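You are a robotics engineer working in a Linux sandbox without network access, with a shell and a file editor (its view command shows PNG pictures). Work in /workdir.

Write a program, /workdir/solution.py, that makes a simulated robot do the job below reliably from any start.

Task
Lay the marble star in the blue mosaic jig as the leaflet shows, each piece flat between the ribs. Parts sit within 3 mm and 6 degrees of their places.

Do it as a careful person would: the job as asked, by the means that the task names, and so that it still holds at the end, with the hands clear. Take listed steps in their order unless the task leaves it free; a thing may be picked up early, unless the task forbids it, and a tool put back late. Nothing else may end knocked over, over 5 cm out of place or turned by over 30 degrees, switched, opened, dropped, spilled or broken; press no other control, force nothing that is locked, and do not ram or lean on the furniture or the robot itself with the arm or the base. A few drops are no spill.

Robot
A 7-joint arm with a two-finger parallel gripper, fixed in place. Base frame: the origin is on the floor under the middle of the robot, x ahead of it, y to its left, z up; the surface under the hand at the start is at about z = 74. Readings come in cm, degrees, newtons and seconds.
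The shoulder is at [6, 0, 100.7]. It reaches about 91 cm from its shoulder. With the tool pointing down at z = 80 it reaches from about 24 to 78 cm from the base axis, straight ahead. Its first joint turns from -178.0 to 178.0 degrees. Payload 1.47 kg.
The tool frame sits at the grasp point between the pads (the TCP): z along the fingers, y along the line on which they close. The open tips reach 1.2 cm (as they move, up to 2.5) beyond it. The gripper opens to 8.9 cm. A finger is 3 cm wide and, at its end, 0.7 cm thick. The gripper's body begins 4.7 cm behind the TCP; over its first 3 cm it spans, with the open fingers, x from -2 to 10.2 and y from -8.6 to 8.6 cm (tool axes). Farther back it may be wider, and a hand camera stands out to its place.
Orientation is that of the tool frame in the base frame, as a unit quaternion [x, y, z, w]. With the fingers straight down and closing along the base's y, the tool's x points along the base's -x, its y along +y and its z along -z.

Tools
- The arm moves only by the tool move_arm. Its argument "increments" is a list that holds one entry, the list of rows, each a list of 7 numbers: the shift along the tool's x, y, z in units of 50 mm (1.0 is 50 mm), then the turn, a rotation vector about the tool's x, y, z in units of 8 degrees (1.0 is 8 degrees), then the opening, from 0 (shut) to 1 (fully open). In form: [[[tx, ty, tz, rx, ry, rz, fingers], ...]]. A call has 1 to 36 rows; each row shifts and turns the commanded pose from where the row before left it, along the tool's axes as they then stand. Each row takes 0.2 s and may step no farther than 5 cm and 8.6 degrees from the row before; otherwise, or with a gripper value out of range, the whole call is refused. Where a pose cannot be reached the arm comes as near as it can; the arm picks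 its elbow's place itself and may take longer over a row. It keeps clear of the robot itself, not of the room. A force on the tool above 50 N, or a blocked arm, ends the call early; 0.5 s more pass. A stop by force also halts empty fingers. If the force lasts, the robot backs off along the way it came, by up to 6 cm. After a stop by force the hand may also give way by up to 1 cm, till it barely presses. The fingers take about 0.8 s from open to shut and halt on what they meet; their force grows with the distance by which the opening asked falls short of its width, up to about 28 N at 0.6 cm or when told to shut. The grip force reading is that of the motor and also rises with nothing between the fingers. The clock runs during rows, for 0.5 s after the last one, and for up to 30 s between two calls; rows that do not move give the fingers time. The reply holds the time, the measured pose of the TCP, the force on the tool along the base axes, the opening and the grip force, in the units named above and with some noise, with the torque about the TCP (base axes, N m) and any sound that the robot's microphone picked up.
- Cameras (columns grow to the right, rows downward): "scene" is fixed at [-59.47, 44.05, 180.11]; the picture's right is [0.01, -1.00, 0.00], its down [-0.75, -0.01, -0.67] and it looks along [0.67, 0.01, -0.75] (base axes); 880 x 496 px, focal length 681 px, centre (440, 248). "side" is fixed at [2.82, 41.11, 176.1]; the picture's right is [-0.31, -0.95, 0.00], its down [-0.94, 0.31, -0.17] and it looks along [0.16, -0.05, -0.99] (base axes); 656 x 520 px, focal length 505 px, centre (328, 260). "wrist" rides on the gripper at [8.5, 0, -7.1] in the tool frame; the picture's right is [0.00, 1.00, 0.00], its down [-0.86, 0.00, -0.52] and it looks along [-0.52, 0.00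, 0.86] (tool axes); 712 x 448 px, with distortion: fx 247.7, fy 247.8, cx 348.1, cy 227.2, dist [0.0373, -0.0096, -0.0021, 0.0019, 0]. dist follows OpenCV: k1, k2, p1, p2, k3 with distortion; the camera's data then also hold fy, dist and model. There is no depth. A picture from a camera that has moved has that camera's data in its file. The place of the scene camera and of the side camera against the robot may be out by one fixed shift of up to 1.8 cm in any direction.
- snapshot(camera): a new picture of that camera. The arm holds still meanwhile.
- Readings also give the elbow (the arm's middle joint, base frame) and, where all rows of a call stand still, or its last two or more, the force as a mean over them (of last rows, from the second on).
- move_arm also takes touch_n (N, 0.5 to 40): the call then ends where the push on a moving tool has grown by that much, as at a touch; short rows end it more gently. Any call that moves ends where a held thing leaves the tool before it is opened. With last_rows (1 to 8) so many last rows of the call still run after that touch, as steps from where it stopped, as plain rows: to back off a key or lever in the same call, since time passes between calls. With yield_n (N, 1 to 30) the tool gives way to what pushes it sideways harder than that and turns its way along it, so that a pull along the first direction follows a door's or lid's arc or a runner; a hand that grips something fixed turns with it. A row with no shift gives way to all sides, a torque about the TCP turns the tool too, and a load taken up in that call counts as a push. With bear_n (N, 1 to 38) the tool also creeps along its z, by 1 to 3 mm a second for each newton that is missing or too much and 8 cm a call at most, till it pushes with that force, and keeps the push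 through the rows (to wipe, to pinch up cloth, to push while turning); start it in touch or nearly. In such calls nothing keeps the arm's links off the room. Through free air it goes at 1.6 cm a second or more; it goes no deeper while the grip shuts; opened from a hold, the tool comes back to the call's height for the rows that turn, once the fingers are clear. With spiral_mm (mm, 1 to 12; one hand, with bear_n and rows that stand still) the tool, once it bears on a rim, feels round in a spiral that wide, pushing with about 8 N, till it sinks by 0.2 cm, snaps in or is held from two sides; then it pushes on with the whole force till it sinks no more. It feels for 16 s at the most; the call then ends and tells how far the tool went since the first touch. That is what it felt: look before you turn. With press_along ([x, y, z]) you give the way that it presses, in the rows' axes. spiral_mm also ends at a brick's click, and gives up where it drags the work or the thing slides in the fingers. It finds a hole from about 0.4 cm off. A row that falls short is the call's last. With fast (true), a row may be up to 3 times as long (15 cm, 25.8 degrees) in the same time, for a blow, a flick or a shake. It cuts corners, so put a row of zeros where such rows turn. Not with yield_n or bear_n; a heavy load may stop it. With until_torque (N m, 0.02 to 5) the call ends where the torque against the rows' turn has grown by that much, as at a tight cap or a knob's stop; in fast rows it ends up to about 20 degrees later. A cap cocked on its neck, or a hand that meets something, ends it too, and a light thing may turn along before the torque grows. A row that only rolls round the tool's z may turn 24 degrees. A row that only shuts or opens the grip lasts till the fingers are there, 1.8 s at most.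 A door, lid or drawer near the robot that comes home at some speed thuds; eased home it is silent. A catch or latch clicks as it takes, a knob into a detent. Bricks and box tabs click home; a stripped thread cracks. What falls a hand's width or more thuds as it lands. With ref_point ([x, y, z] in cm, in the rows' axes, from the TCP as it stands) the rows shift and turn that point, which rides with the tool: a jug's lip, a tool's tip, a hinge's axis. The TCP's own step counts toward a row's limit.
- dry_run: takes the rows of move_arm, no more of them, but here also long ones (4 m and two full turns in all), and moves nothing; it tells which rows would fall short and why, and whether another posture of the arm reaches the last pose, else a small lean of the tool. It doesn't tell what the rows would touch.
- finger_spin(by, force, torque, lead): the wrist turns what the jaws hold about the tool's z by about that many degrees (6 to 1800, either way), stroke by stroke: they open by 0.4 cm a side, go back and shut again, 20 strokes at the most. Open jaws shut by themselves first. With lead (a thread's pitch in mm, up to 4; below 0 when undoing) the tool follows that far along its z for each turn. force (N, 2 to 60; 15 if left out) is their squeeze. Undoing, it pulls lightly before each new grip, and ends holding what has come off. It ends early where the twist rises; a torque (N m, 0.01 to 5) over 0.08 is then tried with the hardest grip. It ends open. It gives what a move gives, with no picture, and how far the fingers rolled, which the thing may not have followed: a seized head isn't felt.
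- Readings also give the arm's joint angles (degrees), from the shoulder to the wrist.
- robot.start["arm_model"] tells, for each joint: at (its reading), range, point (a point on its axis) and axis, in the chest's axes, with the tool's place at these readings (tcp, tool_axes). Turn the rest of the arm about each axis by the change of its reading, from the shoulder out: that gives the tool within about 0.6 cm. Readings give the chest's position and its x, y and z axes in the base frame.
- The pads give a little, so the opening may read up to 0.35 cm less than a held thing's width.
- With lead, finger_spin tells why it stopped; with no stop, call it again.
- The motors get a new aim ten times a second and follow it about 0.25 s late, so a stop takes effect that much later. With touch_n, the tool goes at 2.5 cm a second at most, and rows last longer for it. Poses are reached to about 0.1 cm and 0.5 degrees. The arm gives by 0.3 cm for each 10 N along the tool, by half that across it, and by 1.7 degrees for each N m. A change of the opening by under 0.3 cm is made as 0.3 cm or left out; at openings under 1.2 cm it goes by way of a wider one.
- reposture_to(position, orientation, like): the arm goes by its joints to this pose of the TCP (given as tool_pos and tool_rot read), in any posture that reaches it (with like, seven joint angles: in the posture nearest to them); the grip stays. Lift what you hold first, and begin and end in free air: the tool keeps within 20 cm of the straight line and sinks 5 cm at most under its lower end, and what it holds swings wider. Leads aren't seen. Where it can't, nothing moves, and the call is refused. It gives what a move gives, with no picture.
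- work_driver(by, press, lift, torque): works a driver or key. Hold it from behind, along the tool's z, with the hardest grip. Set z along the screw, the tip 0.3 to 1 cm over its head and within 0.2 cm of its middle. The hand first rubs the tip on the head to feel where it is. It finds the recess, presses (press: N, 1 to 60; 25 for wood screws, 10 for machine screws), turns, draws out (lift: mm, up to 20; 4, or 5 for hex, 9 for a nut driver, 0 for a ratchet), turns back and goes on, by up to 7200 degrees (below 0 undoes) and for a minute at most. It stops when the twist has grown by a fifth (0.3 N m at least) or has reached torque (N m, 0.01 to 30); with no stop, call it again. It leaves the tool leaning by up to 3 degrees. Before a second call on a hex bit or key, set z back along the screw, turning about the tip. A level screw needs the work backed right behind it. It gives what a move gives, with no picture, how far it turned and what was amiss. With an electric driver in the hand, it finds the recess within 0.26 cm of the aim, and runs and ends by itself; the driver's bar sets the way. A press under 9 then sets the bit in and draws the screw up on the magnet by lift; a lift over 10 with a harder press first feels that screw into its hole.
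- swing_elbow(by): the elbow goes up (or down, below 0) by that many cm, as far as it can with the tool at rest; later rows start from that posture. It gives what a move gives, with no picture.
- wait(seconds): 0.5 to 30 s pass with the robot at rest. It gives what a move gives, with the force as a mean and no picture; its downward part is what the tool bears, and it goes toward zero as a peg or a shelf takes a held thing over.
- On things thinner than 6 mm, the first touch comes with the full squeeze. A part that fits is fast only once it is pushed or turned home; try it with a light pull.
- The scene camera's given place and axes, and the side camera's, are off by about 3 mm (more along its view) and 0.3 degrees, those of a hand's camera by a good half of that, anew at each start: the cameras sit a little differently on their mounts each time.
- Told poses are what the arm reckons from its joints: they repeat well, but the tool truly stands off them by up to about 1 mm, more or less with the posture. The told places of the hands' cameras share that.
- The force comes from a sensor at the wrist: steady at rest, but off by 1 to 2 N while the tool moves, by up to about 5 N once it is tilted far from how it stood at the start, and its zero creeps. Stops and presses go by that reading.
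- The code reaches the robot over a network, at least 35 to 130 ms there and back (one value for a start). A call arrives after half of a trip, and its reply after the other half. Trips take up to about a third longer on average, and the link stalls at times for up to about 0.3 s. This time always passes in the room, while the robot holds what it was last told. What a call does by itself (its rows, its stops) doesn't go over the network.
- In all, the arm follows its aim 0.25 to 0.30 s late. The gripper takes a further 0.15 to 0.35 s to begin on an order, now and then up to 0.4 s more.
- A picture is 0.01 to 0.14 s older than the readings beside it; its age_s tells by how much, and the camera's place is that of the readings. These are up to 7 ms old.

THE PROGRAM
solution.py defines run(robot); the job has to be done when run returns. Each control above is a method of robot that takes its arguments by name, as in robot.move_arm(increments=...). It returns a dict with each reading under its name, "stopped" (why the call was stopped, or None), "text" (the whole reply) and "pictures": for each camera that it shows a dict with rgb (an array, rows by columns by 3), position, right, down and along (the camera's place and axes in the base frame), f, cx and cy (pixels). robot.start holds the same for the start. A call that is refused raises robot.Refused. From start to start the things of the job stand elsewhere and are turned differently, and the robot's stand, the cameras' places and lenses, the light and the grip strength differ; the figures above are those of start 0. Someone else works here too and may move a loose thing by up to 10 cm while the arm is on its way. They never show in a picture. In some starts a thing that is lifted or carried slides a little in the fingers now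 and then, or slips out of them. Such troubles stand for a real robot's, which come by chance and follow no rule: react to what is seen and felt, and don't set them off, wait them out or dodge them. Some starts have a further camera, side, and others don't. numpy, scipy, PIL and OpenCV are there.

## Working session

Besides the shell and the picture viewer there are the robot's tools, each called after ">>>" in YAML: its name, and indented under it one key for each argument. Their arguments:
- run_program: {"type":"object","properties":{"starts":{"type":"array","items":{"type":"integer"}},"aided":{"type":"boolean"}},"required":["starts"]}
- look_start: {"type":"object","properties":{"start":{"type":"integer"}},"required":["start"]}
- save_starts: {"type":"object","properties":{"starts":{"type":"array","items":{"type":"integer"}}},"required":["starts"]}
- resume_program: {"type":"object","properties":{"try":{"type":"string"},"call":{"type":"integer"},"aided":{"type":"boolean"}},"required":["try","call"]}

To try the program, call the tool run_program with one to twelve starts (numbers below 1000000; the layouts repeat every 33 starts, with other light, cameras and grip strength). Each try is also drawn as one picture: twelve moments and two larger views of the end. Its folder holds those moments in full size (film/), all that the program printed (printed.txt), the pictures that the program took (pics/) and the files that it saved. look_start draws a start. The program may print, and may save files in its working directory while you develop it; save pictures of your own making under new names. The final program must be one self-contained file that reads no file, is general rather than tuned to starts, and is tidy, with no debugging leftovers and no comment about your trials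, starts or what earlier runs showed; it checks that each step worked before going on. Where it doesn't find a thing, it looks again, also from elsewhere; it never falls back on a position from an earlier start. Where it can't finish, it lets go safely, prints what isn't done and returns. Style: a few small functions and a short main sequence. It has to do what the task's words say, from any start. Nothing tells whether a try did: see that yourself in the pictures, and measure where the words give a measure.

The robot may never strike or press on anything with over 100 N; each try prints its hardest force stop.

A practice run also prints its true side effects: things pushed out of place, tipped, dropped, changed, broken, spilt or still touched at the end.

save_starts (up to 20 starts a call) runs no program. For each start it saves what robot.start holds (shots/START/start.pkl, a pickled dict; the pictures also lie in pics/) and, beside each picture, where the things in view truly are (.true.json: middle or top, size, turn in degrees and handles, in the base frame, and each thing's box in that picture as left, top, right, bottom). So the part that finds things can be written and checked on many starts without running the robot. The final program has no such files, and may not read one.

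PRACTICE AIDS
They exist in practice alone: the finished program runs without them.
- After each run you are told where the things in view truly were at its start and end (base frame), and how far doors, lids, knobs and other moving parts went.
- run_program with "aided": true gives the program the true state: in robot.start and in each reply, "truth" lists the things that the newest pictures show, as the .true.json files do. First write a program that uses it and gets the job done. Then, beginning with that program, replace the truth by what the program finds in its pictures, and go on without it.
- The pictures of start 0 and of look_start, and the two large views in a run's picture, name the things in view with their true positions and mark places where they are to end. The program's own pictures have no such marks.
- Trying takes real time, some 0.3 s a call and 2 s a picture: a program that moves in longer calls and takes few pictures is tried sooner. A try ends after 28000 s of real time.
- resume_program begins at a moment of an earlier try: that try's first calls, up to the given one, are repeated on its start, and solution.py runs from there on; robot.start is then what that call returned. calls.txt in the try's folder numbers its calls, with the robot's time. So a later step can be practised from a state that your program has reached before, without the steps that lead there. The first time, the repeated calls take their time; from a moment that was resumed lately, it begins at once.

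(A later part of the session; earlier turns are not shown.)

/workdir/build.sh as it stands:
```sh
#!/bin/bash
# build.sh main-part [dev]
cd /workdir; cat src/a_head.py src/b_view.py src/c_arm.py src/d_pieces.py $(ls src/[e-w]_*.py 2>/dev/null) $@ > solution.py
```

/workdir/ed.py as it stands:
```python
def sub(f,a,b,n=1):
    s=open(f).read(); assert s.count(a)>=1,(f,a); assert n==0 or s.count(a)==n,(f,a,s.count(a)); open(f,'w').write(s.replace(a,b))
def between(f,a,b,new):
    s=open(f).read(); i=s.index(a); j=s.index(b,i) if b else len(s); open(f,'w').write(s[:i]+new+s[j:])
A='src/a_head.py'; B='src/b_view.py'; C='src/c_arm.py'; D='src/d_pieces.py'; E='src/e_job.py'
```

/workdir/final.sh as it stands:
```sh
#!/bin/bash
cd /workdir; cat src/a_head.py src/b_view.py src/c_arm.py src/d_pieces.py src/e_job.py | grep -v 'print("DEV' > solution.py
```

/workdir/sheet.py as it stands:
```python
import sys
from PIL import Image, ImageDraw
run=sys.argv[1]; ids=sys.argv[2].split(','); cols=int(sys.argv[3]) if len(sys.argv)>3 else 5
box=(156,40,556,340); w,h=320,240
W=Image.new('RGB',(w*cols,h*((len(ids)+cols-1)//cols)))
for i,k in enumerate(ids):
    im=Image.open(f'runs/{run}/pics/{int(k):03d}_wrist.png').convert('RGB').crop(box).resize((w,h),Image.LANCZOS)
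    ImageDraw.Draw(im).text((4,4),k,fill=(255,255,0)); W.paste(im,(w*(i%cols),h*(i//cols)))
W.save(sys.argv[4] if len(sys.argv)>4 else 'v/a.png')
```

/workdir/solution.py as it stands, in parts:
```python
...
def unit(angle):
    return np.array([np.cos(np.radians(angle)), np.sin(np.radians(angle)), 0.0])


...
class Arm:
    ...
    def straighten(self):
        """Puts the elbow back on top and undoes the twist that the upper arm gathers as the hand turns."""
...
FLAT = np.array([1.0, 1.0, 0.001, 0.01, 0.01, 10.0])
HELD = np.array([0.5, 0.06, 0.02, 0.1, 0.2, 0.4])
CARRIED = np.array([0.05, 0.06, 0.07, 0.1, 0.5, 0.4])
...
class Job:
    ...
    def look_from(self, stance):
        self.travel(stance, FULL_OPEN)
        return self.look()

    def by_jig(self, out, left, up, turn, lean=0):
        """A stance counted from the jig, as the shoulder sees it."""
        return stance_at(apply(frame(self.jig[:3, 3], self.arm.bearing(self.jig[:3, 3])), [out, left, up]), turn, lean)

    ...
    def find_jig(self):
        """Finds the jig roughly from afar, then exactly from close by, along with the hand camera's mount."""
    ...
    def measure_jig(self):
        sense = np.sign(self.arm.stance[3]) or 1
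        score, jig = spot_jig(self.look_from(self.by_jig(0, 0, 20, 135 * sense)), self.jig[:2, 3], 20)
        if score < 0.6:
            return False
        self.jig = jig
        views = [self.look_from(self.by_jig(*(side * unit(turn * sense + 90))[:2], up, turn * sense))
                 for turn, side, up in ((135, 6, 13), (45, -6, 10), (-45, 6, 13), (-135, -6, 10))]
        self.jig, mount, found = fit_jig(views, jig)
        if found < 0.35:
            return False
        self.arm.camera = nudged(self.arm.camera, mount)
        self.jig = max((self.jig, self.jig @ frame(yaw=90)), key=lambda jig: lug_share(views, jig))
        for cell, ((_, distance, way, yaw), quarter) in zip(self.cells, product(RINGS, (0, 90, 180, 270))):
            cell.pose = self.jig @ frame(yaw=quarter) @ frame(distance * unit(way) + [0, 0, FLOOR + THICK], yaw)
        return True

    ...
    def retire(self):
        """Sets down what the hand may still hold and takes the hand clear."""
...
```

```bash
cd /workdir && python - <<'EOF'
from ed import *
sub(D,"HELD = np.array([0.5, 0.06, 0.02, 0.1, 0.2, 0.4])","HELD = np.array([0.5, 0.06, 0.1, 0.1, 0.2, 0.4])")
sub(E,'''        self.jig = jig
        views = [self.look_from(self.by_jig(*(side * unit(turn * sense + 90))[:2], up, turn * sense))
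                 for turn, side, up in ((135, 6, 13), (45, -6, 10), (-45, 6, 13), (-135, -6, 10))]
''','''        self.jig, views = jig, []
        for turn, side, up in ((135, 6, 13), (45, -6, 10), (-45, 6, 13), (-135, -6, 10)):
            self.arm.straighten()  # the arm's own error differs with its posture
            views.append(self.look_from(self.by_jig(*(side * unit(turn * sense + 90))[:2], up, turn * sense)))
''')
EOF
cat > src/x_jigonly.py <<'EOF'

def _run(robot):
    job = Job(robot)
    job.find_jig()
    job.retire()
EOF
./build.sh src/z_dev.py src/x_jigonly.py; tail -5 solution.py
```

```text
def _run(robot):
    job = Job(robot)
    job.find_jig()
    job.retire()
```

>>> run_program:
  starts: [1015,24,102,62]
  aided: true

```text
start 1015: the program ran to its end; ended at 27 s after 18 calls; force stops 0; side effects: none; picture: runs/027_start1015/film.png
truly, at the start (base frame, cm): green marble diamond middle [33.9, 14.5, 74.9], turned -6.0 degrees; red marble diamond middle [44.7, 14.2, 74.9], turned -1.0 degrees; green marble diamond middle [49.8, -14.4, 74.9], turned -2.0 degrees; red marble diamond middle [55.9, 13.9, 74.9], turned 0.0 degrees; green marble diamond middle [61.5, -16.2, 74.9], turned -88.0 degrees; red marble diamond middle [31.7, -15.8, 74.9], turned -5.0 degrees; green marble diamond middle [32.4, -4.3, 74.9], turned 59.0 degrees; red marble diamond middle [33.1, 6.9, 74.9], turned 157.0 degrees; white marble triangle middle [41.0, 23.2, 74.9], turned -88.0 degrees; white marble triangle middle [30.9, -25.4, 74.9], turned 155.0 degrees; white marble triangle middle [60.9, 25.2, 74.9], turned 179.0 degrees; white marble triangle middle [50.9, -24.0, 74.9], turned 5.0 degrees; black marble square middle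 [31.7, 21.6, 74.9], turned -106.0 degrees; black marble square middle [41.0, -23.7, 74.9], turned 125.0 degrees; black marble square middle [50.0, 21.3, 74.9], turned 15.0 degrees; black marble square middle [66.4, -26.1, 74.9], turned -113.0 degrees
truly, at the end (base frame, cm): green marble diamond middle [33.9, 14.5, 74.9], turned -6.0 degrees; red marble diamond middle [44.7, 14.2, 74.9], turned -1.0 degrees; green marble diamond middle [49.8, -14.4, 74.9], turned -2.0 degrees; red marble diamond middle [55.9, 13.9, 74.9], turned 0.0 degrees; green marble diamond middle [61.5, -16.2, 74.9], turned -88.0 degrees; red marble diamond middle [31.7, -15.8, 74.9], turned -5.0 degrees; green marble diamond middle [32.4, -4.3, 74.9], turned 59.0 degrees; red marble diamond middle [33.1, 6.9, 74.9], turned 157.0 degrees; white marble triangle middle [41.0, 23.2, 74.9], turned -88.0 degrees; white marble triangle middle [30.9, -25.4, 74.9], turned 155.0 degrees; white marble triangle middle [60.9, 25.2, 74.9], turned 179.0 degrees; white marble triangle middle [50.9, -24.0, 74.9], turned 5.0 degrees; black marble square middle [31.7, 21.6, 74.9], turned -106.0 degrees; black marble square middle [41.0, -23.7, 74.9], turned 125.0 degrees; black marble square middle [50.0, 21.3, 74.9], turned 15.0 degrees; black marble square middle [66.4, -26.1, 74.9], turned -113.0 degrees

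start 24: the program ran to its end; ended at 27 s after 18 calls; force stops 0; side effects: none; picture: runs/027_start24/film.png
truly, at the start (base frame, cm): green marble diamond middle [41.0, 20.2, 74.9], turned 82.0 degrees; red marble diamond middle [49.2, 23.7, 74.9], turned -104.0 degrees; green marble diamond middle [45.9, -11.5, 74.9], turned 0.0 degrees; red marble diamond middle [52.9, 34.4, 74.9], turned -30.0 degrees; green marble diamond middle [62.1, -8.3, 74.9], turned -174.0 degrees; red marble diamond middle [32.7, -14.4, 74.9], turned 175.0 degrees; green marble diamond middle [31.7, 0.8, 74.9], turned -45.0 degrees; red marble diamond middle [31.4, 11.2, 74.9], turned 5.0 degrees; white marble triangle middle [63.1, 14.5, 74.9], turned 80.0 degrees; white marble triangle middle [32.3, -20.6, 74.9], turned 77.0 degrees; white marble triangle middle [62.6, 25.2, 74.9], turned 124.0 degrees; white marble triangle middle [53.2, -22.2, 74.9], turned -178.0 degrees; black marble square middle [30.6, 19.6, 74.9], turned -63.0 degrees; black marble square middle [44.2, -18.5, 74.9], turned -75.0 degrees; black marble square middle [34.9, 34.0, 74.9], turned 135.0 degrees; black marble square middle [61.2, -16.0, 74.9], turned -4.0 degrees
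truly, at the end (base frame, cm): green marble diamond middle [41.0, 20.2, 74.9], turned 82.0 degrees; red marble diamond middle [49.2, 23.7, 74.9], turned -104.0 degrees; green marble diamond middle [45.9, -11.5, 74.9], turned 0.0 degrees; red marble diamond middle [52.9, 34.4, 74.9], turned -30.0 degrees; green marble diamond middle [62.1, -8.3, 74.9], turned -174.0 degrees; red marble diamond middle [32.7, -14.4, 74.9], turned 175.0 degrees; green marble diamond middle [31.7, 0.8, 74.9], turned -45.0 degrees; red marble diamond middle [31.4, 11.2, 74.9], turned 5.0 degrees; white marble triangle middle [63.1, 14.5, 74.9], turned 80.0 degrees; white marble triangle middle [32.3, -20.6, 74.9], turned 77.0 degrees; white marble triangle middle [62.6, 25.2, 74.9], turned 124.0 degrees; white marble triangle middle [53.2, -22.2, 74.9], turned -178.0 degrees; black marble square middle [30.6, 19.6, 74.9], turned -63.0 degrees; black marble square middle [44.2, -18.5, 74.9], turned -75.0 degrees; black marble square middle [34.9, 34.0, 74.9], turned 135.0 degrees; black marble square middle [61.2, -16.0, 74.9], turned -4.0 degrees

start 102: the program ran to its end; ended at 26 s after 18 calls; force stops 0; side effects: none; picture: runs/027_start102/film.png
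truly, at the start (base frame, cm): green marble diamond middle [41.4, 16.8, 74.9], turned -52.0 degrees; red marble diamond middle [50.9, 16.9, 74.9], turned 99.0 degrees; green marble diamond middle [62.0, -17.4, 74.9], turned -112.0 degrees; red marble diamond middle [63.0, 15.8, 74.9], turned -135.0 degrees; green marble diamond middle [62.9, -3.8, 74.9], turned -113.0 degrees; red marble diamond middle [31.9, -15.5, 74.9], turned 2.0 degrees; green marble diamond middle [36.9, -7.3, 74.9], turned 36.0 degrees; red marble diamond middle [30.6, 8.4, 74.9], turned 164.0 degrees; white marble triangle middle [43.6, 27.5, 74.9], turned 128.0 degrees; white marble triangle middle [30.0, -22.5, 74.9], turned -111.0 degrees; white marble triangle middle [75.3, 23.7, 74.9], turned -127.0 degrees; white marble triangle middle [51.8, -16.5, 74.9], turned -10.0 degrees; black marble square middle [32.0, 26.5, 74.9], turned -89.0 degrees; black marble square middle [39.3, -27.4, 74.9], turned -100.0 degrees; black marble square middle [54.3, 28.4, 74.9], turned 94.0 degrees; black marble square middle [62.2, -27.0, 74.9], turned 90.0 degrees
truly, at the end (base frame, cm): green marble diamond middle [41.4, 16.8, 74.9], turned -52.0 degrees; red marble diamond middle [50.9, 16.9, 74.9], turned 99.0 degrees; green marble diamond middle [62.0, -17.4, 74.9], turned -112.0 degrees; red marble diamond middle [63.0, 15.8, 74.9], turned -135.0 degrees; green marble diamond middle [62.9, -3.8, 74.9], turned -113.0 degrees; red marble diamond middle [31.9, -15.5, 74.9], turned 2.0 degrees; green marble diamond middle [36.9, -7.3, 74.9], turned 36.0 degrees; red marble diamond middle [30.6, 8.4, 74.9], turned 164.0 degrees; white marble triangle middle [43.6, 27.5, 74.9], turned 128.0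 degrees; white marble triangle middle [30.0, -22.5, 74.9], turned -111.0 degrees; white marble triangle middle [75.3, 23.7, 74.9], turned -127.0 degrees; white marble triangle middle [51.8, -16.5, 74.9], turned -10.0 degrees; black marble square middle [32.0, 26.5, 74.9], turned -89.0 degrees; black marble square middle [39.3, -27.4, 74.9], turned -100.0 degrees; black marble square middle [54.3, 28.4, 74.9], turned 94.0 degrees; black marble square middle [62.2, -27.0, 74.9], turned 90.0 degrees

start 62: the program ran to its end; ended at 25 s after 17 calls; force stops 0; side effects: none; picture: runs/027_start62/film.png
truly, at the start (base frame, cm): green marble diamond middle [19.1, 39.4, 74.9], turned 40.0 degrees; red marble diamond middle [27.5, 51.0, 74.9], turned 66.0 degrees; green marble diamond middle [44.8, 26.2, 74.9], turned -110.0 degrees; red marble diamond middle [40.9, 57.6, 74.9], turned -161.0 degrees; green marble diamond middle [58.3, 40.9, 74.9], turned -80.0 degrees; red marble diamond middle [37.2, 15.4, 74.9], turned 46.0 degrees; green marble diamond middle [31.9, 22.8, 74.9], turned 118.0 degrees; red marble diamond middle [21.9, 29.7, 74.9], turned -65.0 degrees; white marble triangle middle [10.9, 48.5, 74.9], turned -150.0 degrees; white marble triangle middle [42.5, 7.2, 74.9], turned -27.0 degrees; white marble triangle middle [32.4, 63.9, 74.9], turned 172.0 degrees; white marble triangle middle [58.2, 26.0, 74.9], turned -21.0 degrees; black marble square middle [7.6, 39.5, 74.9], turned -65.0 degrees; black marble square middle [49.4, 13.9, 74.9], turned -137.0 degrees; black marble square middle [22.8, 56.7, 74.9], turned -46.0 degrees; black marble square middle [68.8, 38.0, 74.9], turned 39.0 degrees
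truly, at the end (base frame, cm): green marble diamond middle [19.1, 39.4, 74.9], turned 40.0 degrees; red marble diamond middle [27.5, 51.0, 74.9], turned 66.0 degrees; green marble diamond middle [44.8, 26.2, 74.9], turned -110.0 degrees; red marble diamond middle [40.9, 57.6, 74.9], turned -161.0 degrees; green marble diamond middle [58.3, 40.9, 74.9], turned -80.0 degrees; red marble diamond middle [37.2, 15.4, 74.9], turned 46.0 degrees; green marble diamond middle [31.9, 22.8, 74.9], turned 118.0 degrees; red marble diamond middle [21.9, 29.7, 74.9], turned -65.0 degrees; white marble triangle middle [10.9, 48.5, 74.9], turned -150.0 degrees; white marble triangle middle [42.5, 7.2, 74.9], turned -27.0 degrees; white marble triangle middle [32.4, 63.9, 74.9], turned 172.0 degrees; white marble triangle middle [58.2, 26.0, 74.9], turned -21.0 degrees; black marble square middle [7.6, 39.5, 74.9], turned -65.0 degrees; black marble square middle [49.4, 13.9, 74.9], turned -137.0 degrees; black marble square middle [22.8, 56.7, 74.9], turned -46.0 degrees; black marble square middle [68.8, 38.0, 74.9], turned 39.0 degrees
```

```bash
cd /workdir && for s in 1015 24 102 62; do grep -h "DEV jig" runs/027_start$s/out.txt; grep -v straighten runs/027_start$s/moves.txt | sed -n 2,5p | grep -oE '\[ *-?[0-9]+( +-?[0-9]+){6}\]' | tr '\n' ' '; echo; done; ./final.sh; python -c "import solution"; cp solution.py final_v2.py; diff final_v1.py final_v2.py
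```

```text
[16] DEV jig [50.26 -0.58] -0.18 [ 0.05 -0.11 -0.16 -0.04 -0.25  0.02] 0.58
[  -3   -4   -4  139    0   45 -135] [  0  14  -6 122   2  44 -47] [ 14  11 -10 121   2  49  43] [ 18  -1 -13 141   0  40 136] 
[16] DEV jig [50.54  4.43] -0.22 [-0.08 -0.28  0.43  0.   -0.13  0.18] 0.7
[  11   -4  -11  138   -1   45 -134] [ 10  14 -10 122   3  44 -47] [ 24  12 -14 120   4  49  42] [ 29   0 -18 140   0  40 135] 
[16] DEV jig [50.39 -0.46] 0.1 [ 0.05 -0.11 -0.12  0.2   0.04  0.04] 0.71
[  -2   -4   -5  139    0   45 -135] [  2  14  -8 123   2  44 -47] [ 15  11 -12 121   3  48  43] [ 20  -1 -15 141   0  40 136] 
[15] DEV jig [39.54 38.79] -45.09 [ 0.05  0.08  0.19 -0.06  0.15  0.1 ] 0.7
[  86   10  -43  125    9   48 -142] [ 88  35 -50 105  32  56 -66] [ 69  23 -17 105   8  53  40] [ 85  12 -31 127   9  43 128] 
681c681
< HELD = np.array([0.5, 0.06, 0.02, 0.1, 0.2, 0.4])
---
> HELD = np.array([0.5, 0.06, 0.1, 0.1, 0.2, 0.4])
993,995c993,996
<         self.jig = jig
<         views = [self.look_from(self.by_jig(*(side * unit(turn * sense + 90))[:2], up, turn * sense))
<                  for turn, side, up in ((135, 6, 13), (45, -6, 10), (-45, 6, 13), (-135, -6, 10))]
---
>         self.jig, views = jig, []
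>         for turn, side, up in ((135, 6, 13), (45, -6, 10), (-45, 6, 13), (-135, -6, 10)):
>             self.arm.straighten()  # the arm's own error differs with its posture
>             views.append(self.look_from(self.by_jig(*(side * unit(turn * sense + 90))[:2], up, turn * sense)))
```

>>> run_program:
  starts: [1022,1023,1024,1025,1026,1027,1028,1029,1030,1031,1032,1048]

```text
start 1022: the program ran to its end; ended at 482 s after 292 calls; force stops 0; side effects: none; picture: runs/028_start1022/film.png
truly, at the start (base frame, cm): green marble diamond middle [32.9, 19.5, 74.9], turned 1.0 degrees; red marble diamond middle [46.6, 17.9, 74.9], turned -43.0 degrees; green marble diamond middle [45.4, -9.8, 74.9], turned -5.0 degrees; red marble diamond middle [64.3, 16.4, 74.9], turned -73.0 degrees; green marble diamond middle [65.7, -1.3, 74.9], turned -90.0 degrees; red marble diamond middle [33.6, -9.9, 74.9], turned -9.0 degrees; green marble diamond middle [32.4, -0.7, 74.9], turned -60.0 degrees; red marble diamond middle [32.2, 10.1, 74.9], turned -111.0 degrees; white marble triangle middle [50.0, 25.7, 74.9], turned 89.0 degrees; white marble triangle middle [32.4, -19.1, 74.9], turned -137.0 degrees; white marble triangle middle [59.6, 26.8, 74.9], turned 36.0 degrees; white marble triangle middle [55.2, -20.5, 74.9], turned -137.0 degrees; black marble square middle [31.6, 26.5, 74.9], turned 90.0 degrees; black marble square middle [43.0, -17.9, 74.9], turned -95.0 degrees; black marble square middle [49.1, 32.4, 74.9], turned -164.0 degrees; black marble square middle [55.3, -11.3, 74.9], turned -171.0 degrees
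truly, at the end (base frame, cm): green marble diamond middle [45.9, 2.6, 75.7], turned 22.0 degrees; red marble diamond middle [45.8, 6.4, 75.7], turned -22.0 degrees; green marble diamond middle [54.9, 6.4, 75.7], turned 22.0 degrees; red marble diamond middle [48.5, -0.1, 75.7], turned -112.0 degrees; green marble diamond middle [48.5, 9.1, 75.7], turned -68.0 degrees; red marble diamond middle [55.0, 2.6, 75.7], turned -22.0 degrees; green marble diamond middle [52.3, -0.1, 75.7], turned -67.0 degrees; red marble diamond middle [52.3, 9.2, 75.7], turned -113.0 degrees; white marble triangle middle [50.5, 11.9, 75.7], turned 90.0 degrees; white marble triangle middle [43.0, 4.5, 75.7], turned 179.0 degrees; white marble triangle middle [57.8, 4.4, 75.7], turned 1.0 degrees; white marble triangle middle [50.4, -2.9, 75.7], turned -90.0 degrees; black marble square middle [57.0, 11.0, 75.7], turned 90.0 degrees; black marble square middle [56.9, -2.0, 75.7], turned -89.0 degrees; black marble square middle [43.9, 11.0, 75.7], turned 180.0 degrees; black marble square middle [43.9, -1.9, 75.7], turned -180.0 degrees
The star is laid.

start 1023: the program ran to its end; ended at 675 s after 367 calls; force stops 0; side effects: none; picture: runs/028_start1023/film.png
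truly, at the start (base frame, cm): green marble diamond middle [11.3, 40.3, 74.9], turned 146.0 degrees; red marble diamond middle [16.5, 58.8, 74.9], turned 132.0 degrees; green marble diamond middle [40.2, 33.0, 74.9], turned 51.0 degrees; red marble diamond middle [49.6, 45.4, 74.9], turned 125.0 degrees; green marble diamond middle [46.7, 38.6, 74.9], turned 134.0 degrees; red marble diamond middle [28.2, 24.1, 74.9], turned 49.0 degrees; green marble diamond middle [26.0, 32.5, 74.9], turned -156.0 degrees; red marble diamond middle [15.2, 28.6, 74.9], turned 147.0 degrees; white marble triangle middle [12.4, 51.6, 74.9], turned -176.0 degrees; white marble triangle middle [33.3, 19.3, 74.9], turned 147.0 degrees; white marble triangle middle [35.2, 62.3, 74.9], turned 36.0 degrees; white marble triangle middle [64.1, 44.9, 74.9], turned 80.0 degrees; black marble square middle [-0.2, 55.0, 74.9], turned 154.0 degrees; black marble square middle [42.1, 22.1, 74.9], turned 120.0 degrees; black marble square middle [26.9, 59.5, 74.9], turned 105.0 degrees; black marble square middle [54.5, 30.6, 74.9], turned -56.0 degrees
truly, at the end (base frame, cm): green marble diamond middle [30.6, 41.3, 75.7], turned 68.0 degrees; red marble diamond middle [30.6, 50.5, 75.7], turned 112.0 degrees; green marble diamond middle [34.4, 50.4, 75.7], turned 67.0 degrees; red marble diamond middle [34.3, 41.3, 75.7], turned 113.0 degrees; green marble diamond middle [27.9, 47.7, 75.7], turned 157.0 degrees; red marble diamond middle [37.1, 47.8, 75.7], turned 23.0 degrees; green marble diamond middle [37.1, 44.0, 75.7], turned 158.0 degrees; red marble diamond middle [27.9, 43.9, 75.7], turned -158.0 degrees; white marble triangle middle [27.3, 51.2, 75.7], turned 135.0 degrees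; white marble triangle middle [27.3, 40.7, 75.7], turned -135.0 degrees; white marble triangle middle [37.7, 51.0, 75.7], turned 46.0 degrees; white marble triangle middle [37.7, 40.7, 75.7], turned -45.0 degrees; black marble square middle [32.5, 55.2, 75.7], turned 135.0 degrees; black marble square middle [41.7, 45.9, 75.7], turned 136.0 degrees; black marble square middle [23.2, 45.9, 75.7], turned 135.0 degrees; black marble square middle [32.5, 36.7, 75.7], turned -44.0 degrees
A green diamond slipped out of the fingers; looking for it.
A green diamond slipped out of the fingers; looking for it.
The grip on a green diamond failed; looking again.
A black square slipped out of the fingers; looking for it.
The star is laid.

start 1024: the program ran to its end; ended at 563 s after 306 calls; force stops 0; side effects: none; picture: runs/028_start1024/film.png
truly, at the start (base frame, cm): green marble diamond middle [27.4, 56.1, 74.9], turned 115.0 degrees; red marble diamond middle [45.8, 64.6, 74.9], turned -37.0 degrees; green marble diamond middle [50.1, 29.7, 74.9], turned 39.0 degrees; red marble diamond middle [21.5, 67.4, 74.9], turned -2.0 degrees; green marble diamond middle [54.9, 38.1, 74.9], turned 133.0 degrees; red marble diamond middle [39.3, 25.3, 74.9], turned 47.0 degrees; green marble diamond middle [30.3, 29.2, 74.9], turned -5.0 degrees; red marble diamond middle [24.2, 38.0, 74.9], turned 46.0 degrees; white marble triangle middle [17.1, 53.3, 74.9], turned -38.0 degrees; white marble triangle middle [39.8, 11.5, 74.9], turned 87.0 degrees; white marble triangle middle [30.2, 75.3, 74.9], turned 68.0 degrees; white marble triangle middle [67.0, 33.8, 74.9], turned -57.0 degrees; black marble square middle [16.4, 42.5, 74.9], turned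 -114.0 degrees; black marble square middle [46.1, 20.2, 74.9], turned -41.0 degrees; black marble square middle [10.6, 58.8, 74.9], turned 112.0 degrees; black marble square middle [60.3, 42.0, 74.9], turned 60.0 degrees
truly, at the end (base frame, cm): green marble diamond middle [37.6, 41.3, 75.7], turned 67.0 degrees; red marble diamond middle [37.6, 50.6, 75.7], turned -68.0 degrees; green marble diamond middle [41.4, 50.4, 75.7], turned 67.0 degrees; red marble diamond middle [41.5, 41.1, 75.7], turned -68.0 degrees; green marble diamond middle [34.9, 47.8, 75.7], turned 157.0 degrees; red marble diamond middle [35.0, 43.9, 75.7], turned 23.0 degrees; green marble diamond middle [44.2, 43.9, 75.7], turned -23.0 degrees; red marble diamond middle [44.1, 47.8, 75.7], turned 23.0 degrees; white marble triangle middle [44.8, 40.7, 75.7], turned -45.0 degrees; white marble triangle middle [34.3, 51.2, 75.7], turned 135.0 degrees; white marble triangle middle [34.4, 40.7, 75.7], turned -135.0 degrees; white marble triangle middle [44.7, 51.2, 75.7], turned 45.0 degrees; black marble square middle [39.5, 55.1, 75.7], turned -135.0 degrees; black marble square middle [39.5, 36.7, 75.7], turned -45.0 degrees; black marble square middle [30.3, 45.9, 75.7], turned 44.0 degrees; black marble square middle [48.8, 45.8, 75.7], turned 45.0 degrees
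The star is laid.

start 1025: the program ran to its end; ended at 569 s after 316 calls; force stops 0; side effects: none; picture: runs/028_start1025/film.png
truly, at the start (base frame, cm): green marble diamond middle [11.3, 44.8, 74.9], turned -64.0 degrees; red marble diamond middle [23.0, 50.8, 74.9], turned 76.0 degrees; green marble diamond middle [47.0, 32.1, 74.9], turned 41.0 degrees; red marble diamond middle [35.4, 66.1, 74.9], turned 43.0 degrees; green marble diamond middle [59.3, 41.9, 74.9], turned 103.0 degrees; red marble diamond middle [39.5, 28.0, 74.9], turned 133.0 degrees; green marble diamond middle [29.3, 28.3, 74.9], turned -65.0 degrees; red marble diamond middle [22.2, 39.2, 74.9], turned 134.0 degrees; white marble triangle middle [12.1, 58.2, 74.9], turned -63.0 degrees; white marble triangle middle [45.4, 16.4, 74.9], turned 153.0 degrees; white marble triangle middle [30.6, 72.2, 74.9], turned -39.0 degrees; white marble triangle middle [52.9, 37.7, 74.9], turned 49.0 degrees; black marble square middle [5.5, 52.3, 74.9], turned 38.0 degrees; black marble square middle [52.7, 23.7, 74.9], turned -93.0 degrees; black marble square middle [21.0, 60.9, 74.9], turned -122.0 degrees; black marble square middle [66.0, 35.6, 74.9], turned -34.0 degrees
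truly, at the end (base frame, cm): green marble diamond middle [37.6, 41.2, 75.7], turned -113.0 degrees; red marble diamond middle [37.6, 50.5, 75.7], turned 112.0 degrees; green marble diamond middle [41.5, 50.5, 75.7], turned 67.0 degrees; red marble diamond middle [44.1, 47.9, 75.7], turned 23.0 degrees; green marble diamond middle [34.9, 47.8, 75.7], turned 157.0 degrees; red marble diamond middle [41.4, 41.2, 75.7], turned 113.0 degrees; green marble diamond middle [44.1, 44.0, 75.7], turned -22.0 degrees; red marble diamond middle [35.0, 44.0, 75.7], turned -157.0 degrees; white marble triangle middle [34.3, 51.2, 75.7], turned 135.0 degrees; white marble triangle middle [34.3, 40.7, 75.7], turned -135.0 degrees; white marble triangle middle [44.8, 40.7, 75.7], turned -45.0 degrees; white marble triangle middle [44.7, 51.1, 75.7], turned 44.0 degrees; black marble square middle [39.6, 36.6, 75.7], turned -45.0 degrees; black marble square middle [39.6, 55.0, 75.7], turned -45.0 degrees; black marble square middle [30.3, 45.9, 75.7], turned -134.0 degrees; black marble square middle [48.8, 46.0, 75.7], turned -45.0 degrees
A white triangle slipped out of the fingers; looking for it.
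The star is laid.

start 1026: the program ran to its end; ended at 568 s after 310 calls; force stops 0; side effects: none; picture: runs/028_start1026/film.png
truly, at the start (base frame, cm): green marble diamond middle [41.4, 16.8, 74.9], turned -52.0 degrees; red marble diamond middle [50.9, 16.9, 74.9], turned 99.0 degrees; green marble diamond middle [62.0, -17.4, 74.9], turned -112.0 degrees; red marble diamond middle [63.0, 15.8, 74.9], turned -135.0 degrees; green marble diamond middle [62.9, -3.8, 74.9], turned -113.0 degrees; red marble diamond middle [31.9, -15.5, 74.9], turned 2.0 degrees; green marble diamond middle [36.9, -7.3, 74.9], turned 36.0 degrees; red marble diamond middle [30.6, 8.4, 74.9], turned 164.0 degrees; white marble triangle middle [43.6, 27.5, 74.9], turned 128.0 degrees; white marble triangle middle [30.0, -22.5, 74.9], turned -111.0 degrees; white marble triangle middle [75.3, 23.7, 74.9], turned -127.0 degrees; white marble triangle middle [51.8, -16.5, 74.9], turned -10.0 degrees; black marble square middle [32.0, 26.5, 74.9], turned -89.0 degrees; black marble square middle [39.3, -27.4, 74.9], turned -100.0 degrees; black marble square middle [54.3, 28.4, 74.9], turned 94.0 degrees; black marble square middle [62.2, -27.0, 74.9], turned 90.0 degrees
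truly, at the end (base frame, cm): green marble diamond middle [48.5, 4.2, 75.7], turned -68.0 degrees; red marble diamond middle [48.5, -5.1, 75.7], turned 68.0 degrees; green marble diamond middle [52.3, -5.1, 75.7], turned -67.0 degrees; red marble diamond middle [52.3, 4.0, 75.7], turned -112.0 degrees; green marble diamond middle [45.8, -2.5, 75.7], turned -157.0 degrees; red marble diamond middle [55.0, -2.4, 75.7], turned -22.0 degrees; green marble diamond middle [55.0, 1.3, 75.7], turned 23.0 degrees; red marble diamond middle [45.8, 1.5, 75.7], turned 157.0 degrees; white marble triangle middle [50.5, 6.9, 75.7], turned 90.0 degrees; white marble triangle middle [50.5, -7.9, 75.7], turned -90.0 degrees; white marble triangle middle [43.1, -0.5, 75.7], turned -180.0 degrees; white marble triangle middle [57.8, -0.5, 75.7], turned 0.0 degrees; black marble square middle [57.0, 6.0, 75.7], turned -90.0 degrees; black marble square middle [57.0, -6.9, 75.7], turned -90.0 degrees; black marble square middle [43.8, 6.0, 75.7], turned 90.0 degrees; black marble square middle [43.9, -7.0, 75.7], turned 89.0 degrees
The star is laid.

start 1027: the program ran to its end; ended at 615 s after 329 calls; force stops 0; side effects: none; picture: runs/028_start1027/film.png
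truly, at the start (base frame, cm): green marble diamond middle [12.3, 49.6, 74.9], turned 54.0 degrees; red marble diamond middle [20.0, 54.4, 74.9], turned 141.0 degrees; green marble diamond middle [40.7, 34.1, 74.9], turned 36.0 degrees; red marble diamond middle [30.6, 61.2, 74.9], turned 58.0 degrees; green marble diamond middle [53.5, 47.7, 74.9], turned -50.0 degrees; red marble diamond middle [33.4, 24.9, 74.9], turned 60.0 degrees; green marble diamond middle [24.0, 27.4, 74.9], turned 59.0 degrees; red marble diamond middle [19.4, 41.2, 74.9], turned 145.0 degrees; white marble triangle middle [9.7, 57.6, 74.9], turned -26.0 degrees; white marble triangle middle [39.1, 16.0, 74.9], turned -153.0 degrees; white marble triangle middle [23.5, 72.2, 74.9], turned -94.0 degrees; white marble triangle middle [51.8, 29.2, 74.9], turned -53.0 degrees; black marble square middle [1.6, 50.9, 74.9], turned -42.0 degrees; black marble square middle [44.6, 23.5, 74.9], turned -129.0 degrees; black marble square middle [15.1, 65.2, 74.9], turned 14.0 degrees; black marble square middle [59.1, 38.0, 74.9], turned 13.0 degrees
truly, at the end (base frame, cm): green marble diamond middle [37.1, 44.0, 75.7], turned -22.0 degrees; red marble diamond middle [34.3, 41.3, 75.7], turned 112.0 degrees; green marble diamond middle [34.4, 50.5, 75.7], turned 67.0 degrees; red marble diamond middle [28.0, 44.0, 75.7], turned 23.0 degrees; green marble diamond middle [27.9, 47.8, 75.7], turned -23.0 degrees; red marble diamond middle [37.1, 47.8, 75.7], turned 22.0 degrees; green marble diamond middle [30.5, 41.3, 75.7], turned 68.0 degrees; red marble diamond middle [30.6, 50.5, 75.7], turned 112.0 degrees; white marble triangle middle [27.3, 40.7, 75.7], turned -135.0 degrees; white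 marble triangle middle [27.3, 51.2, 75.7], turned 135.0 degrees; white marble triangle middle [37.7, 51.2, 75.7], turned 45.0 degrees; white marble triangle middle [37.7, 40.7, 75.7], turned -45.0 degrees; black marble square middle [32.5, 55.1, 75.7], turned -45.0 degrees; black marble square middle [41.7, 45.8, 75.7], turned -135.0 degrees; black marble square middle [32.4, 36.6, 75.7], turned -45.0 degrees; black marble square middle [23.3, 45.8, 75.7], turned 45.0 degrees
A red diamond sits on a rib; pushing it in.
The star is laid.

start 1028: the program ran to its end; ended at 613 s after 334 calls; force stops 0; side effects: none; picture: runs/028_start1028/film.png
truly, at the start (base frame, cm): green marble diamond middle [10.6, 45.6, 74.9], turned 49.0 degrees; red marble diamond middle [19.3, 55.0, 74.9], turned 45.0 degrees; green marble diamond middle [41.5, 32.9, 74.9], turned -138.0 degrees; red marble diamond middle [26.5, 65.9, 74.9], turned -109.0 degrees; green marble diamond middle [53.3, 48.1, 74.9], turned -45.0 degrees; red marble diamond middle [32.8, 26.4, 74.9], turned 46.0 degrees; green marble diamond middle [23.4, 29.5, 74.9], turned -15.0 degrees; red marble diamond middle [14.2, 37.0, 74.9], turned -72.0 degrees; white marble triangle middle [6.7, 60.4, 74.9], turned -137.0 degrees; white marble triangle middle [34.9, 14.8, 74.9], turned -142.0 degrees; white marble triangle middle [22.3, 74.1, 74.9], turned -1.0 degrees; white marble triangle middle [48.4, 29.0, 74.9], turned -5.0 degrees; black marble square middle [3.1, 48.6, 74.9], turned 18.0 degrees; black marble square middle [43.0, 21.0, 74.9], turned 140.0 degrees; black marble square middle [15.9, 62.0, 74.9], turned -42.0 degrees; black marble square middle [55.8, 36.2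, 74.9], turned 53.0 degrees
truly, at the end (base frame, cm): green marble diamond middle [37.2, 44.0, 75.7], turned -23.0 degrees; red marble diamond middle [36.9, 47.7, 75.7], turned 23.0 degrees; green marble diamond middle [34.3, 50.5, 75.7], turned -112.0 degrees; red marble diamond middle [34.4, 41.1, 75.7], turned -68.0 degrees; green marble diamond middle [27.8, 47.7, 75.7], turned -22.0 degrees; red marble diamond middle [27.8, 43.9, 75.7], turned 22.0 degrees; green marble diamond middle [30.6, 41.3, 75.7], turned 67.0 degrees; red marble diamond middle [30.6, 50.5, 75.7], turned -68.0 degrees; white marble triangle middle [27.2, 40.7, 75.7], turned -135.0 degrees; white marble triangle middle [27.2, 51.1, 75.7], turned 135.0 degrees; white marble triangle middle [37.6, 40.7, 75.7], turned -44.0 degrees; white marble triangle middle [37.6, 51.2, 75.7], turned 45.0 degrees; black marble square middle [32.4, 55.1, 75.7], turned -44.0 degrees; black marble square middle [32.5, 36.7, 75.7], turned 136.0 degrees; black marble square middle [23.3, 45.9, 75.7], turned -45.0 degrees; black marble square middle [41.7, 45.9, 75.7], turned 44.0 degrees
A green diamond slipped out of the fingers; looking for it.
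A red diamond sits on a rib; pushing it in.
The star is laid.

start 1029: the program ran to its end; ended at 622 s after 331 calls; force stops 0; side effects: none; picture: runs/028_start1029/film.png
truly, at the start (base frame, cm): green marble diamond middle [14.3, 45.5, 74.9], turned 33.0 degrees; red marble diamond middle [21.9, 58.3, 74.9], turned 52.0 degrees; green marble diamond middle [44.6, 37.5, 74.9], turned -37.0 degrees; red marble diamond middle [37.6, 68.3, 74.9], turned 138.0 degrees; green marble diamond middle [51.6, 53.5, 74.9], turned 119.0 degrees; red marble diamond middle [37.7, 28.8, 74.9], turned 46.0 degrees; green marble diamond middle [28.6, 31.5, 74.9], turned -160.0 degrees; red marble diamond middle [1.3, 49.7, 74.9], turned -64.0 degrees; white marble triangle middle [16.6, 63.6, 74.9], turned -10.0 degrees; white marble triangle middle [38.6, 14.9, 74.9], turned 115.0 degrees; white marble triangle middle [29.8, 68.0, 74.9], turned -136.0 degrees; white marble triangle middle [50.3, 29.0, 74.9], turned -40.0 degrees; black marble square middle [3.7, 59.0, 74.9], turned -116.0 degrees; black marble square middle [42.5, 23.1, 74.9], turned -60.0 degrees; black marble square middle [29.8, 77.9, 74.9], turned 151.0 degrees; black marble square middle [57.7, 42.2, 74.9], turned 159.0 degrees
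truly, at the end (base frame, cm): green marble diamond middle [34.1, 44.8, 75.7], turned 67.0 degrees; red marble diamond middle [40.7, 51.3, 75.7], turned 23.0 degrees; green marble diamond middle [40.6, 47.5, 75.7], turned -23.0 degrees; red marble diamond middle [34.1, 53.9, 75.7], turned 112.0 degrees; green marble diamond middle [31.4, 51.3, 75.7], turned 158.0 degrees; red marble diamond middle [31.4, 47.6, 75.7], turned 22.0 degrees; green marble diamond middle [38.0, 54.1, 75.7], turned -113.0 degrees; red marble diamond middle [38.0, 44.8, 75.7], turned -68.0 degrees; white marble triangle middle [41.2, 44.2, 75.7], turned -46.0 degrees; white marble triangle middle [30.7, 54.6, 75.7], turned 134.0 degrees; white marble triangle middle [30.8, 44.2, 75.7], turned -135.0 degrees; white marble triangle middle [41.1, 54.6, 75.7], turned 45.0 degrees; black marble square middle [26.8, 49.4, 75.7], turned -135.0 degrees; black marble square middle [36.1, 40.2, 75.7], turned -45.0 degrees; black marble square middle [36.1, 58.6, 75.7], turned 135.0 degrees; black marble square middle [45.3, 49.5, 75.7], turned 135.0 degrees
The star is laid.

start 1030: the program ran to its end; ended at 889 s after 489 calls; force stops 0; side effects: none; picture: runs/028_start1030/film.png
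truly, at the start (base frame, cm): green marble diamond middle [37.4, 29.3, 74.9], turned -4.0 degrees; red marble diamond middle [50.1, 29.1, 74.9], turned 1.0 degrees; green marble diamond middle [57.7, 0.7, 74.9], turned 140.0 degrees; red marble diamond middle [64.7, 28.9, 74.9], turned -24.0 degrees; green marble diamond middle [68.8, 0.5, 74.9], turned 96.0 degrees; red marble diamond middle [38.6, -1.7, 74.9], turned -10.0 degrees; green marble diamond middle [37.2, 9.1, 74.9], turned -56.0 degrees; red marble diamond middle [38.9, 21.0, 74.9], turned 10.0 degrees; white marble triangle middle [50.5, 36.3, 74.9], turned -119.0 degrees; white marble triangle middle [38.7, -11.5, 74.9], turned 112.0 degrees; white marble triangle middle [65.3, 37.9, 74.9], turned -1.0 degrees; white marble triangle middle [48.2, 2.9, 74.9], turned -89.0 degrees; black marble square middle [34.4, 37.9, 74.9], turned 5.0 degrees; black marble square middle [53.8, -9.7, 74.9], turned -56.0 degrees; black marble square middle [47.8, 44.1, 74.9], turned 0.0 degrees; black marble square middle [79.1, -11.1, 74.9], turned -171.0 degrees
truly, at the end (base frame, cm): green marble diamond middle [57.2, 10.0, 75.7], turned -68.0 degrees; red marble diamond middle [50.1, 29.1, 74.9], turned 1.0 degrees; green marble diamond middle [39.2, 28.9, 74.9], turned 103.0 degrees; red marble diamond middle [64.7, 28.9, 74.9], turned -24.0 degrees; green marble diamond middle [68.6, 0.6, 74.9], turned 98.0 degrees; red marble diamond middle [38.6, -1.7, 74.9], turned -10.0 degrees; green marble diamond middle [37.2, 9.1, 74.9], turned -56.0 degrees; red marble diamond middle [38.9, 21.0, 74.9], turned 10.0 degrees; white marble triangle middle [50.5, 36.3, 74.9], turned -119.0 degrees; white marble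 triangle middle [38.7, -11.5, 74.9], turned 112.0 degrees; white marble triangle middle [65.3, 37.9, 74.9], turned -1.0 degrees; white marble triangle middle [48.2, 2.9, 74.9], turned -89.0 degrees; black marble square middle [34.4, 37.9, 74.9], turned 5.0 degrees; black marble square middle [53.8, -9.7, 74.9], turned -56.0 degrees; black marble square middle [47.8, 44.1, 74.9], turned 0.0 degrees; black marble square middle [79.1, -11.1, 74.9], turned -171.0 degrees
The grip on a green diamond failed; looking again.
The grip on a green diamond failed; looking again.
The grip on a green diamond failed; looking again.
The grip on a green diamond failed; looking again.
The grip on a green diamond failed; looking again.
Stopped: a green diamond could not be laid
Not laid: 3 green diamond(s), 4 red diamond(s), 4 white triangle(s), 4 black square(s)

start 1031: the program ran to its end; ended at 544 s after 297 calls; force stops 0; side effects: none; picture: runs/028_start1031/film.png
truly, at the start (base frame, cm): green marble diamond middle [11.1, 39.2, 74.9], turned 63.0 degrees; red marble diamond middle [23.2, 50.3, 74.9], turned 56.0 degrees; green marble diamond middle [42.3, 23.2, 74.9], turned 17.0 degrees; red marble diamond middle [43.8, 56.6, 74.9], turned 164.0 degrees; green marble diamond middle [59.1, 28.8, 74.9], turned -135.0 degrees; red marble diamond middle [33.4, 14.5, 74.9], turned -98.0 degrees; green marble diamond middle [30.8, 26.4, 74.9], turned -50.0 degrees; red marble diamond middle [19.4, 31.9, 74.9], turned -75.0 degrees; white marble triangle middle [11.2, 58.0, 74.9], turned -56.0 degrees; white marble triangle middle [41.7, 10.1, 74.9], turned -87.0 degrees; white marble triangle middle [30.7, 64.2, 74.9], turned 140.0 degrees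; white marble triangle middle [71.1, 39.3, 74.9], turned 25.0 degrees; black marble square middle [6.7, 46.9, 74.9], turned -99.0 degrees; black marble square middle [24.4, 22.8, 74.9], turned -118.0 degrees; black marble square middle [20.4, 57.4, 74.9], turned 140.0 degrees; black marble square middle [57.0, 37.4, 74.9], turned -126.0 degrees
truly, at the end (base frame, cm): green marble diamond middle [34.1, 37.7, 75.7], turned 67.0 degrees; red marble diamond middle [40.5, 44.3, 75.7], turned 23.0 degrees; green marble diamond middle [37.9, 47.0, 75.7], turned 68.0 degrees; red marble diamond middle [31.5, 40.5, 75.7], turned -158.0 degrees; green marble diamond middle [40.6, 40.5, 75.7], turned 157.0 degrees; red marble diamond middle [37.9, 37.7, 75.7], turned -67.0 degrees; green marble diamond middle [31.4, 44.3, 75.7], turned -23.0 degrees; red marble diamond middle [34.1, 46.9, 75.7], turned -67.0 degrees; white marble triangle middle [41.1, 37.1, 75.7], turned -45.0 degrees; white marble triangle middle [30.8, 37.1, 75.7], turned -135.0 degrees; white marble triangle middle [30.8, 47.5, 75.7], turned 134.0 degrees; white marble triangle middle [41.2, 47.6, 75.7], turned 45.0 degrees; black marble square middle [36.0, 51.6, 75.7], turned -136.0 degrees; black marble square middle [35.9, 33.1, 75.7], turned -135.0 degrees; black marble square middle [26.8, 42.4, 75.7], turned 135.0 degrees; black marble square middle [45.2, 42.4, 75.7], turned -135.0 degrees
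The star is laid.

start 1032: the program ran to its end; ended at 738 s after 389 calls; force stops 0; side effects: none; picture: runs/028_start1032/film.png
truly, at the start (base frame, cm): green marble diamond middle [15.5, 36.1, 74.9], turned -47.0 degrees; red marble diamond middle [21.9, 42.4, 74.9], turned 60.0 degrees; green marble diamond middle [39.8, 23.2, 74.9], turned 176.0 degrees; red marble diamond middle [37.1, 57.4, 74.9], turned 51.0 degrees; green marble diamond middle [53.8, 32.2, 74.9], turned 43.0 degrees; red marble diamond middle [44.4, 10.2, 74.9], turned 96.0 degrees; green marble diamond middle [26.7, 21.7, 74.9], turned 107.0 degrees; red marble diamond middle [27.0, 34.8, 74.9], turned 138.0 degrees; white marble triangle middle [15.5, 46.5, 74.9], turned 112.0 degrees; white marble triangle middle [53.5, 22.0, 74.9], turned -138.0 degrees; white marble triangle middle [33.4, 65.6, 74.9], turned -125.0 degrees; white marble triangle middle [51.3, 43.7, 74.9], turned 91.0 degrees; black marble square middle [28.4, 60.8, 74.9], turned -135.0 degrees; black marble square middle [49.5, 17.0, 74.9], turned -45.0 degrees; black marble square middle [23.8, 54.5, 74.9], turned -10.0 degrees; black marble square middle [74.4, 34.0, 74.9], turned 34.0 degrees
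truly, at the end (base frame, cm): green marble diamond middle [44.1, 36.8, 75.7], turned -23.0 degrees; red marble diamond middle [44.2, 40.7, 75.7], turned 23.0 degrees; green marble diamond middle [41.4, 43.4, 75.7], turned -112.0 degrees; red marble diamond middle [35.0, 36.9, 75.7], turned 22.0 degrees; green marble diamond middle [37.6, 34.2, 75.7], turned 68.0 degrees; red marble diamond middle [37.7, 43.5, 75.7], turned 113.0 degrees; green marble diamond middle [34.9, 40.8, 75.7], turned 157.0 degrees; red marble diamond middle [41.4, 34.1, 75.7], turned 113.0 degrees; white marble triangle middle [34.3, 44.1, 75.7], turned 135.0 degrees; white marble triangle middle [34.4, 33.5, 75.7], turned -135.0 degrees; white marble triangle middle [44.7, 33.5, 75.7], turned -45.0 degrees; white marble triangle middle [44.8, 44.0, 75.7], turned 45.0 degrees; black marble square middle [30.3, 38.8, 75.7], turned -135.0 degrees; black marble square middle [48.8, 38.9, 75.7], turned -45.0 degrees; black marble square middle [39.5, 29.6, 75.7], turned -45.0 degrees; black marble square middle [39.5, 48.0, 75.7], turned 45.0 degrees
A red diamond slipped out of the fingers; looking for it.
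A black square slipped out of the fingers; looking for it.
The star is laid.

start 1048: the program ran to its end; ended at 511 s after 292 calls; force stops 0; side effects: none; picture: runs/028_start1048/film.png
truly, at the start (base frame, cm): green marble diamond middle [33.9, 14.5, 74.9], turned -6.0 degrees; red marble diamond middle [44.7, 14.2, 74.9], turned -1.0 degrees; green marble diamond middle [49.8, -14.4, 74.9], turned -2.0 degrees; red marble diamond middle [55.9, 13.9, 74.9], turned 0.0 degrees; green marble diamond middle [61.5, -16.2, 74.9], turned -88.0 degrees; red marble diamond middle [31.7, -15.8, 74.9], turned -5.0 degrees; green marble diamond middle [32.4, -4.3, 74.9], turned 59.0 degrees; red marble diamond middle [33.1, 6.9, 74.9], turned 157.0 degrees; white marble triangle middle [41.0, 23.2, 74.9], turned -88.0 degrees; white marble triangle middle [30.9, -25.4, 74.9], turned 155.0 degrees; white marble triangle middle [60.9, 25.2, 74.9], turned 179.0 degrees; white marble triangle middle [50.9, -24.0, 74.9], turned 5.0 degrees; black marble square middle [31.7, 21.6, 74.9], turned -106.0 degrees; black marble square middle [41.0, -23.7, 74.9], turned 125.0 degrees; black marble square middle [50.0, 21.3, 74.9], turned 15.0 degrees; black marble square middle [66.4, -26.1, 74.9], turned -113.0 degrees
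truly, at the end (base frame, cm): green marble diamond middle [45.7, -2.4, 75.7], turned 23.0 degrees; red marble diamond middle [45.8, 1.4, 75.7], turned -23.0 degrees; green marble diamond middle [55.0, 1.4, 75.7], turned 22.0 degrees; red marble diamond middle [55.1, -2.4, 75.7], turned -23.0 degrees; green marble diamond middle [52.3, -5.0, 75.7], turned -67.0 degrees; red marble diamond middle [52.3, 4.0, 75.7], turned 67.0 degrees; green marble diamond middle [48.5, 4.1, 75.7], turned 113.0 degrees; red marble diamond middle [48.4, -5.1, 75.7], turned 67.0 degrees; white marble triangle middle [50.4, -7.8, 75.7], turned -91.0 degrees; white marble triangle middle [50.4, 6.9, 75.7], turned 89.0 degrees; white marble triangle middle [43.0, -0.5, 75.7], turned 180.0 degrees; white marble triangle middle [57.8, -0.5, 75.7], turned 0.0 degrees; black marble square middle [43.9, -7.0, 75.7], turned -179.0 degrees; black marble square middle [56.9, 6.1, 75.7], turned -180.0 degrees; black marble square middle [43.9, 6.0, 75.7], turned -1.0 degrees; black marble square middle [56.8, -7.0, 75.7], turned -90.0 degrees
The star is laid.
```

```bash
cd /workdir && ids=$(ls runs/028_start1030/pics | grep wrist.png | sed 's/_wrist.png//' | sed -n '12,35p' | tr '\n' ',' | sed 's/,$//'); echo $ids; python sheet.py 028_start1030 $ids 6 v/a.png; python -c "
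from PIL import Image
im=Image.open('/workdir/v/a.png'); im.resize((1500,int(im.height*1500/im.width)),Image.LANCZOS).save('/workdir/v/a.png')"; ./build.sh src/z_dev.py
```

```text
043,047,052,057,070,072,075,080,085,087,092,096,104,107,111,115,124,127,131,136,141,145,150,154
```

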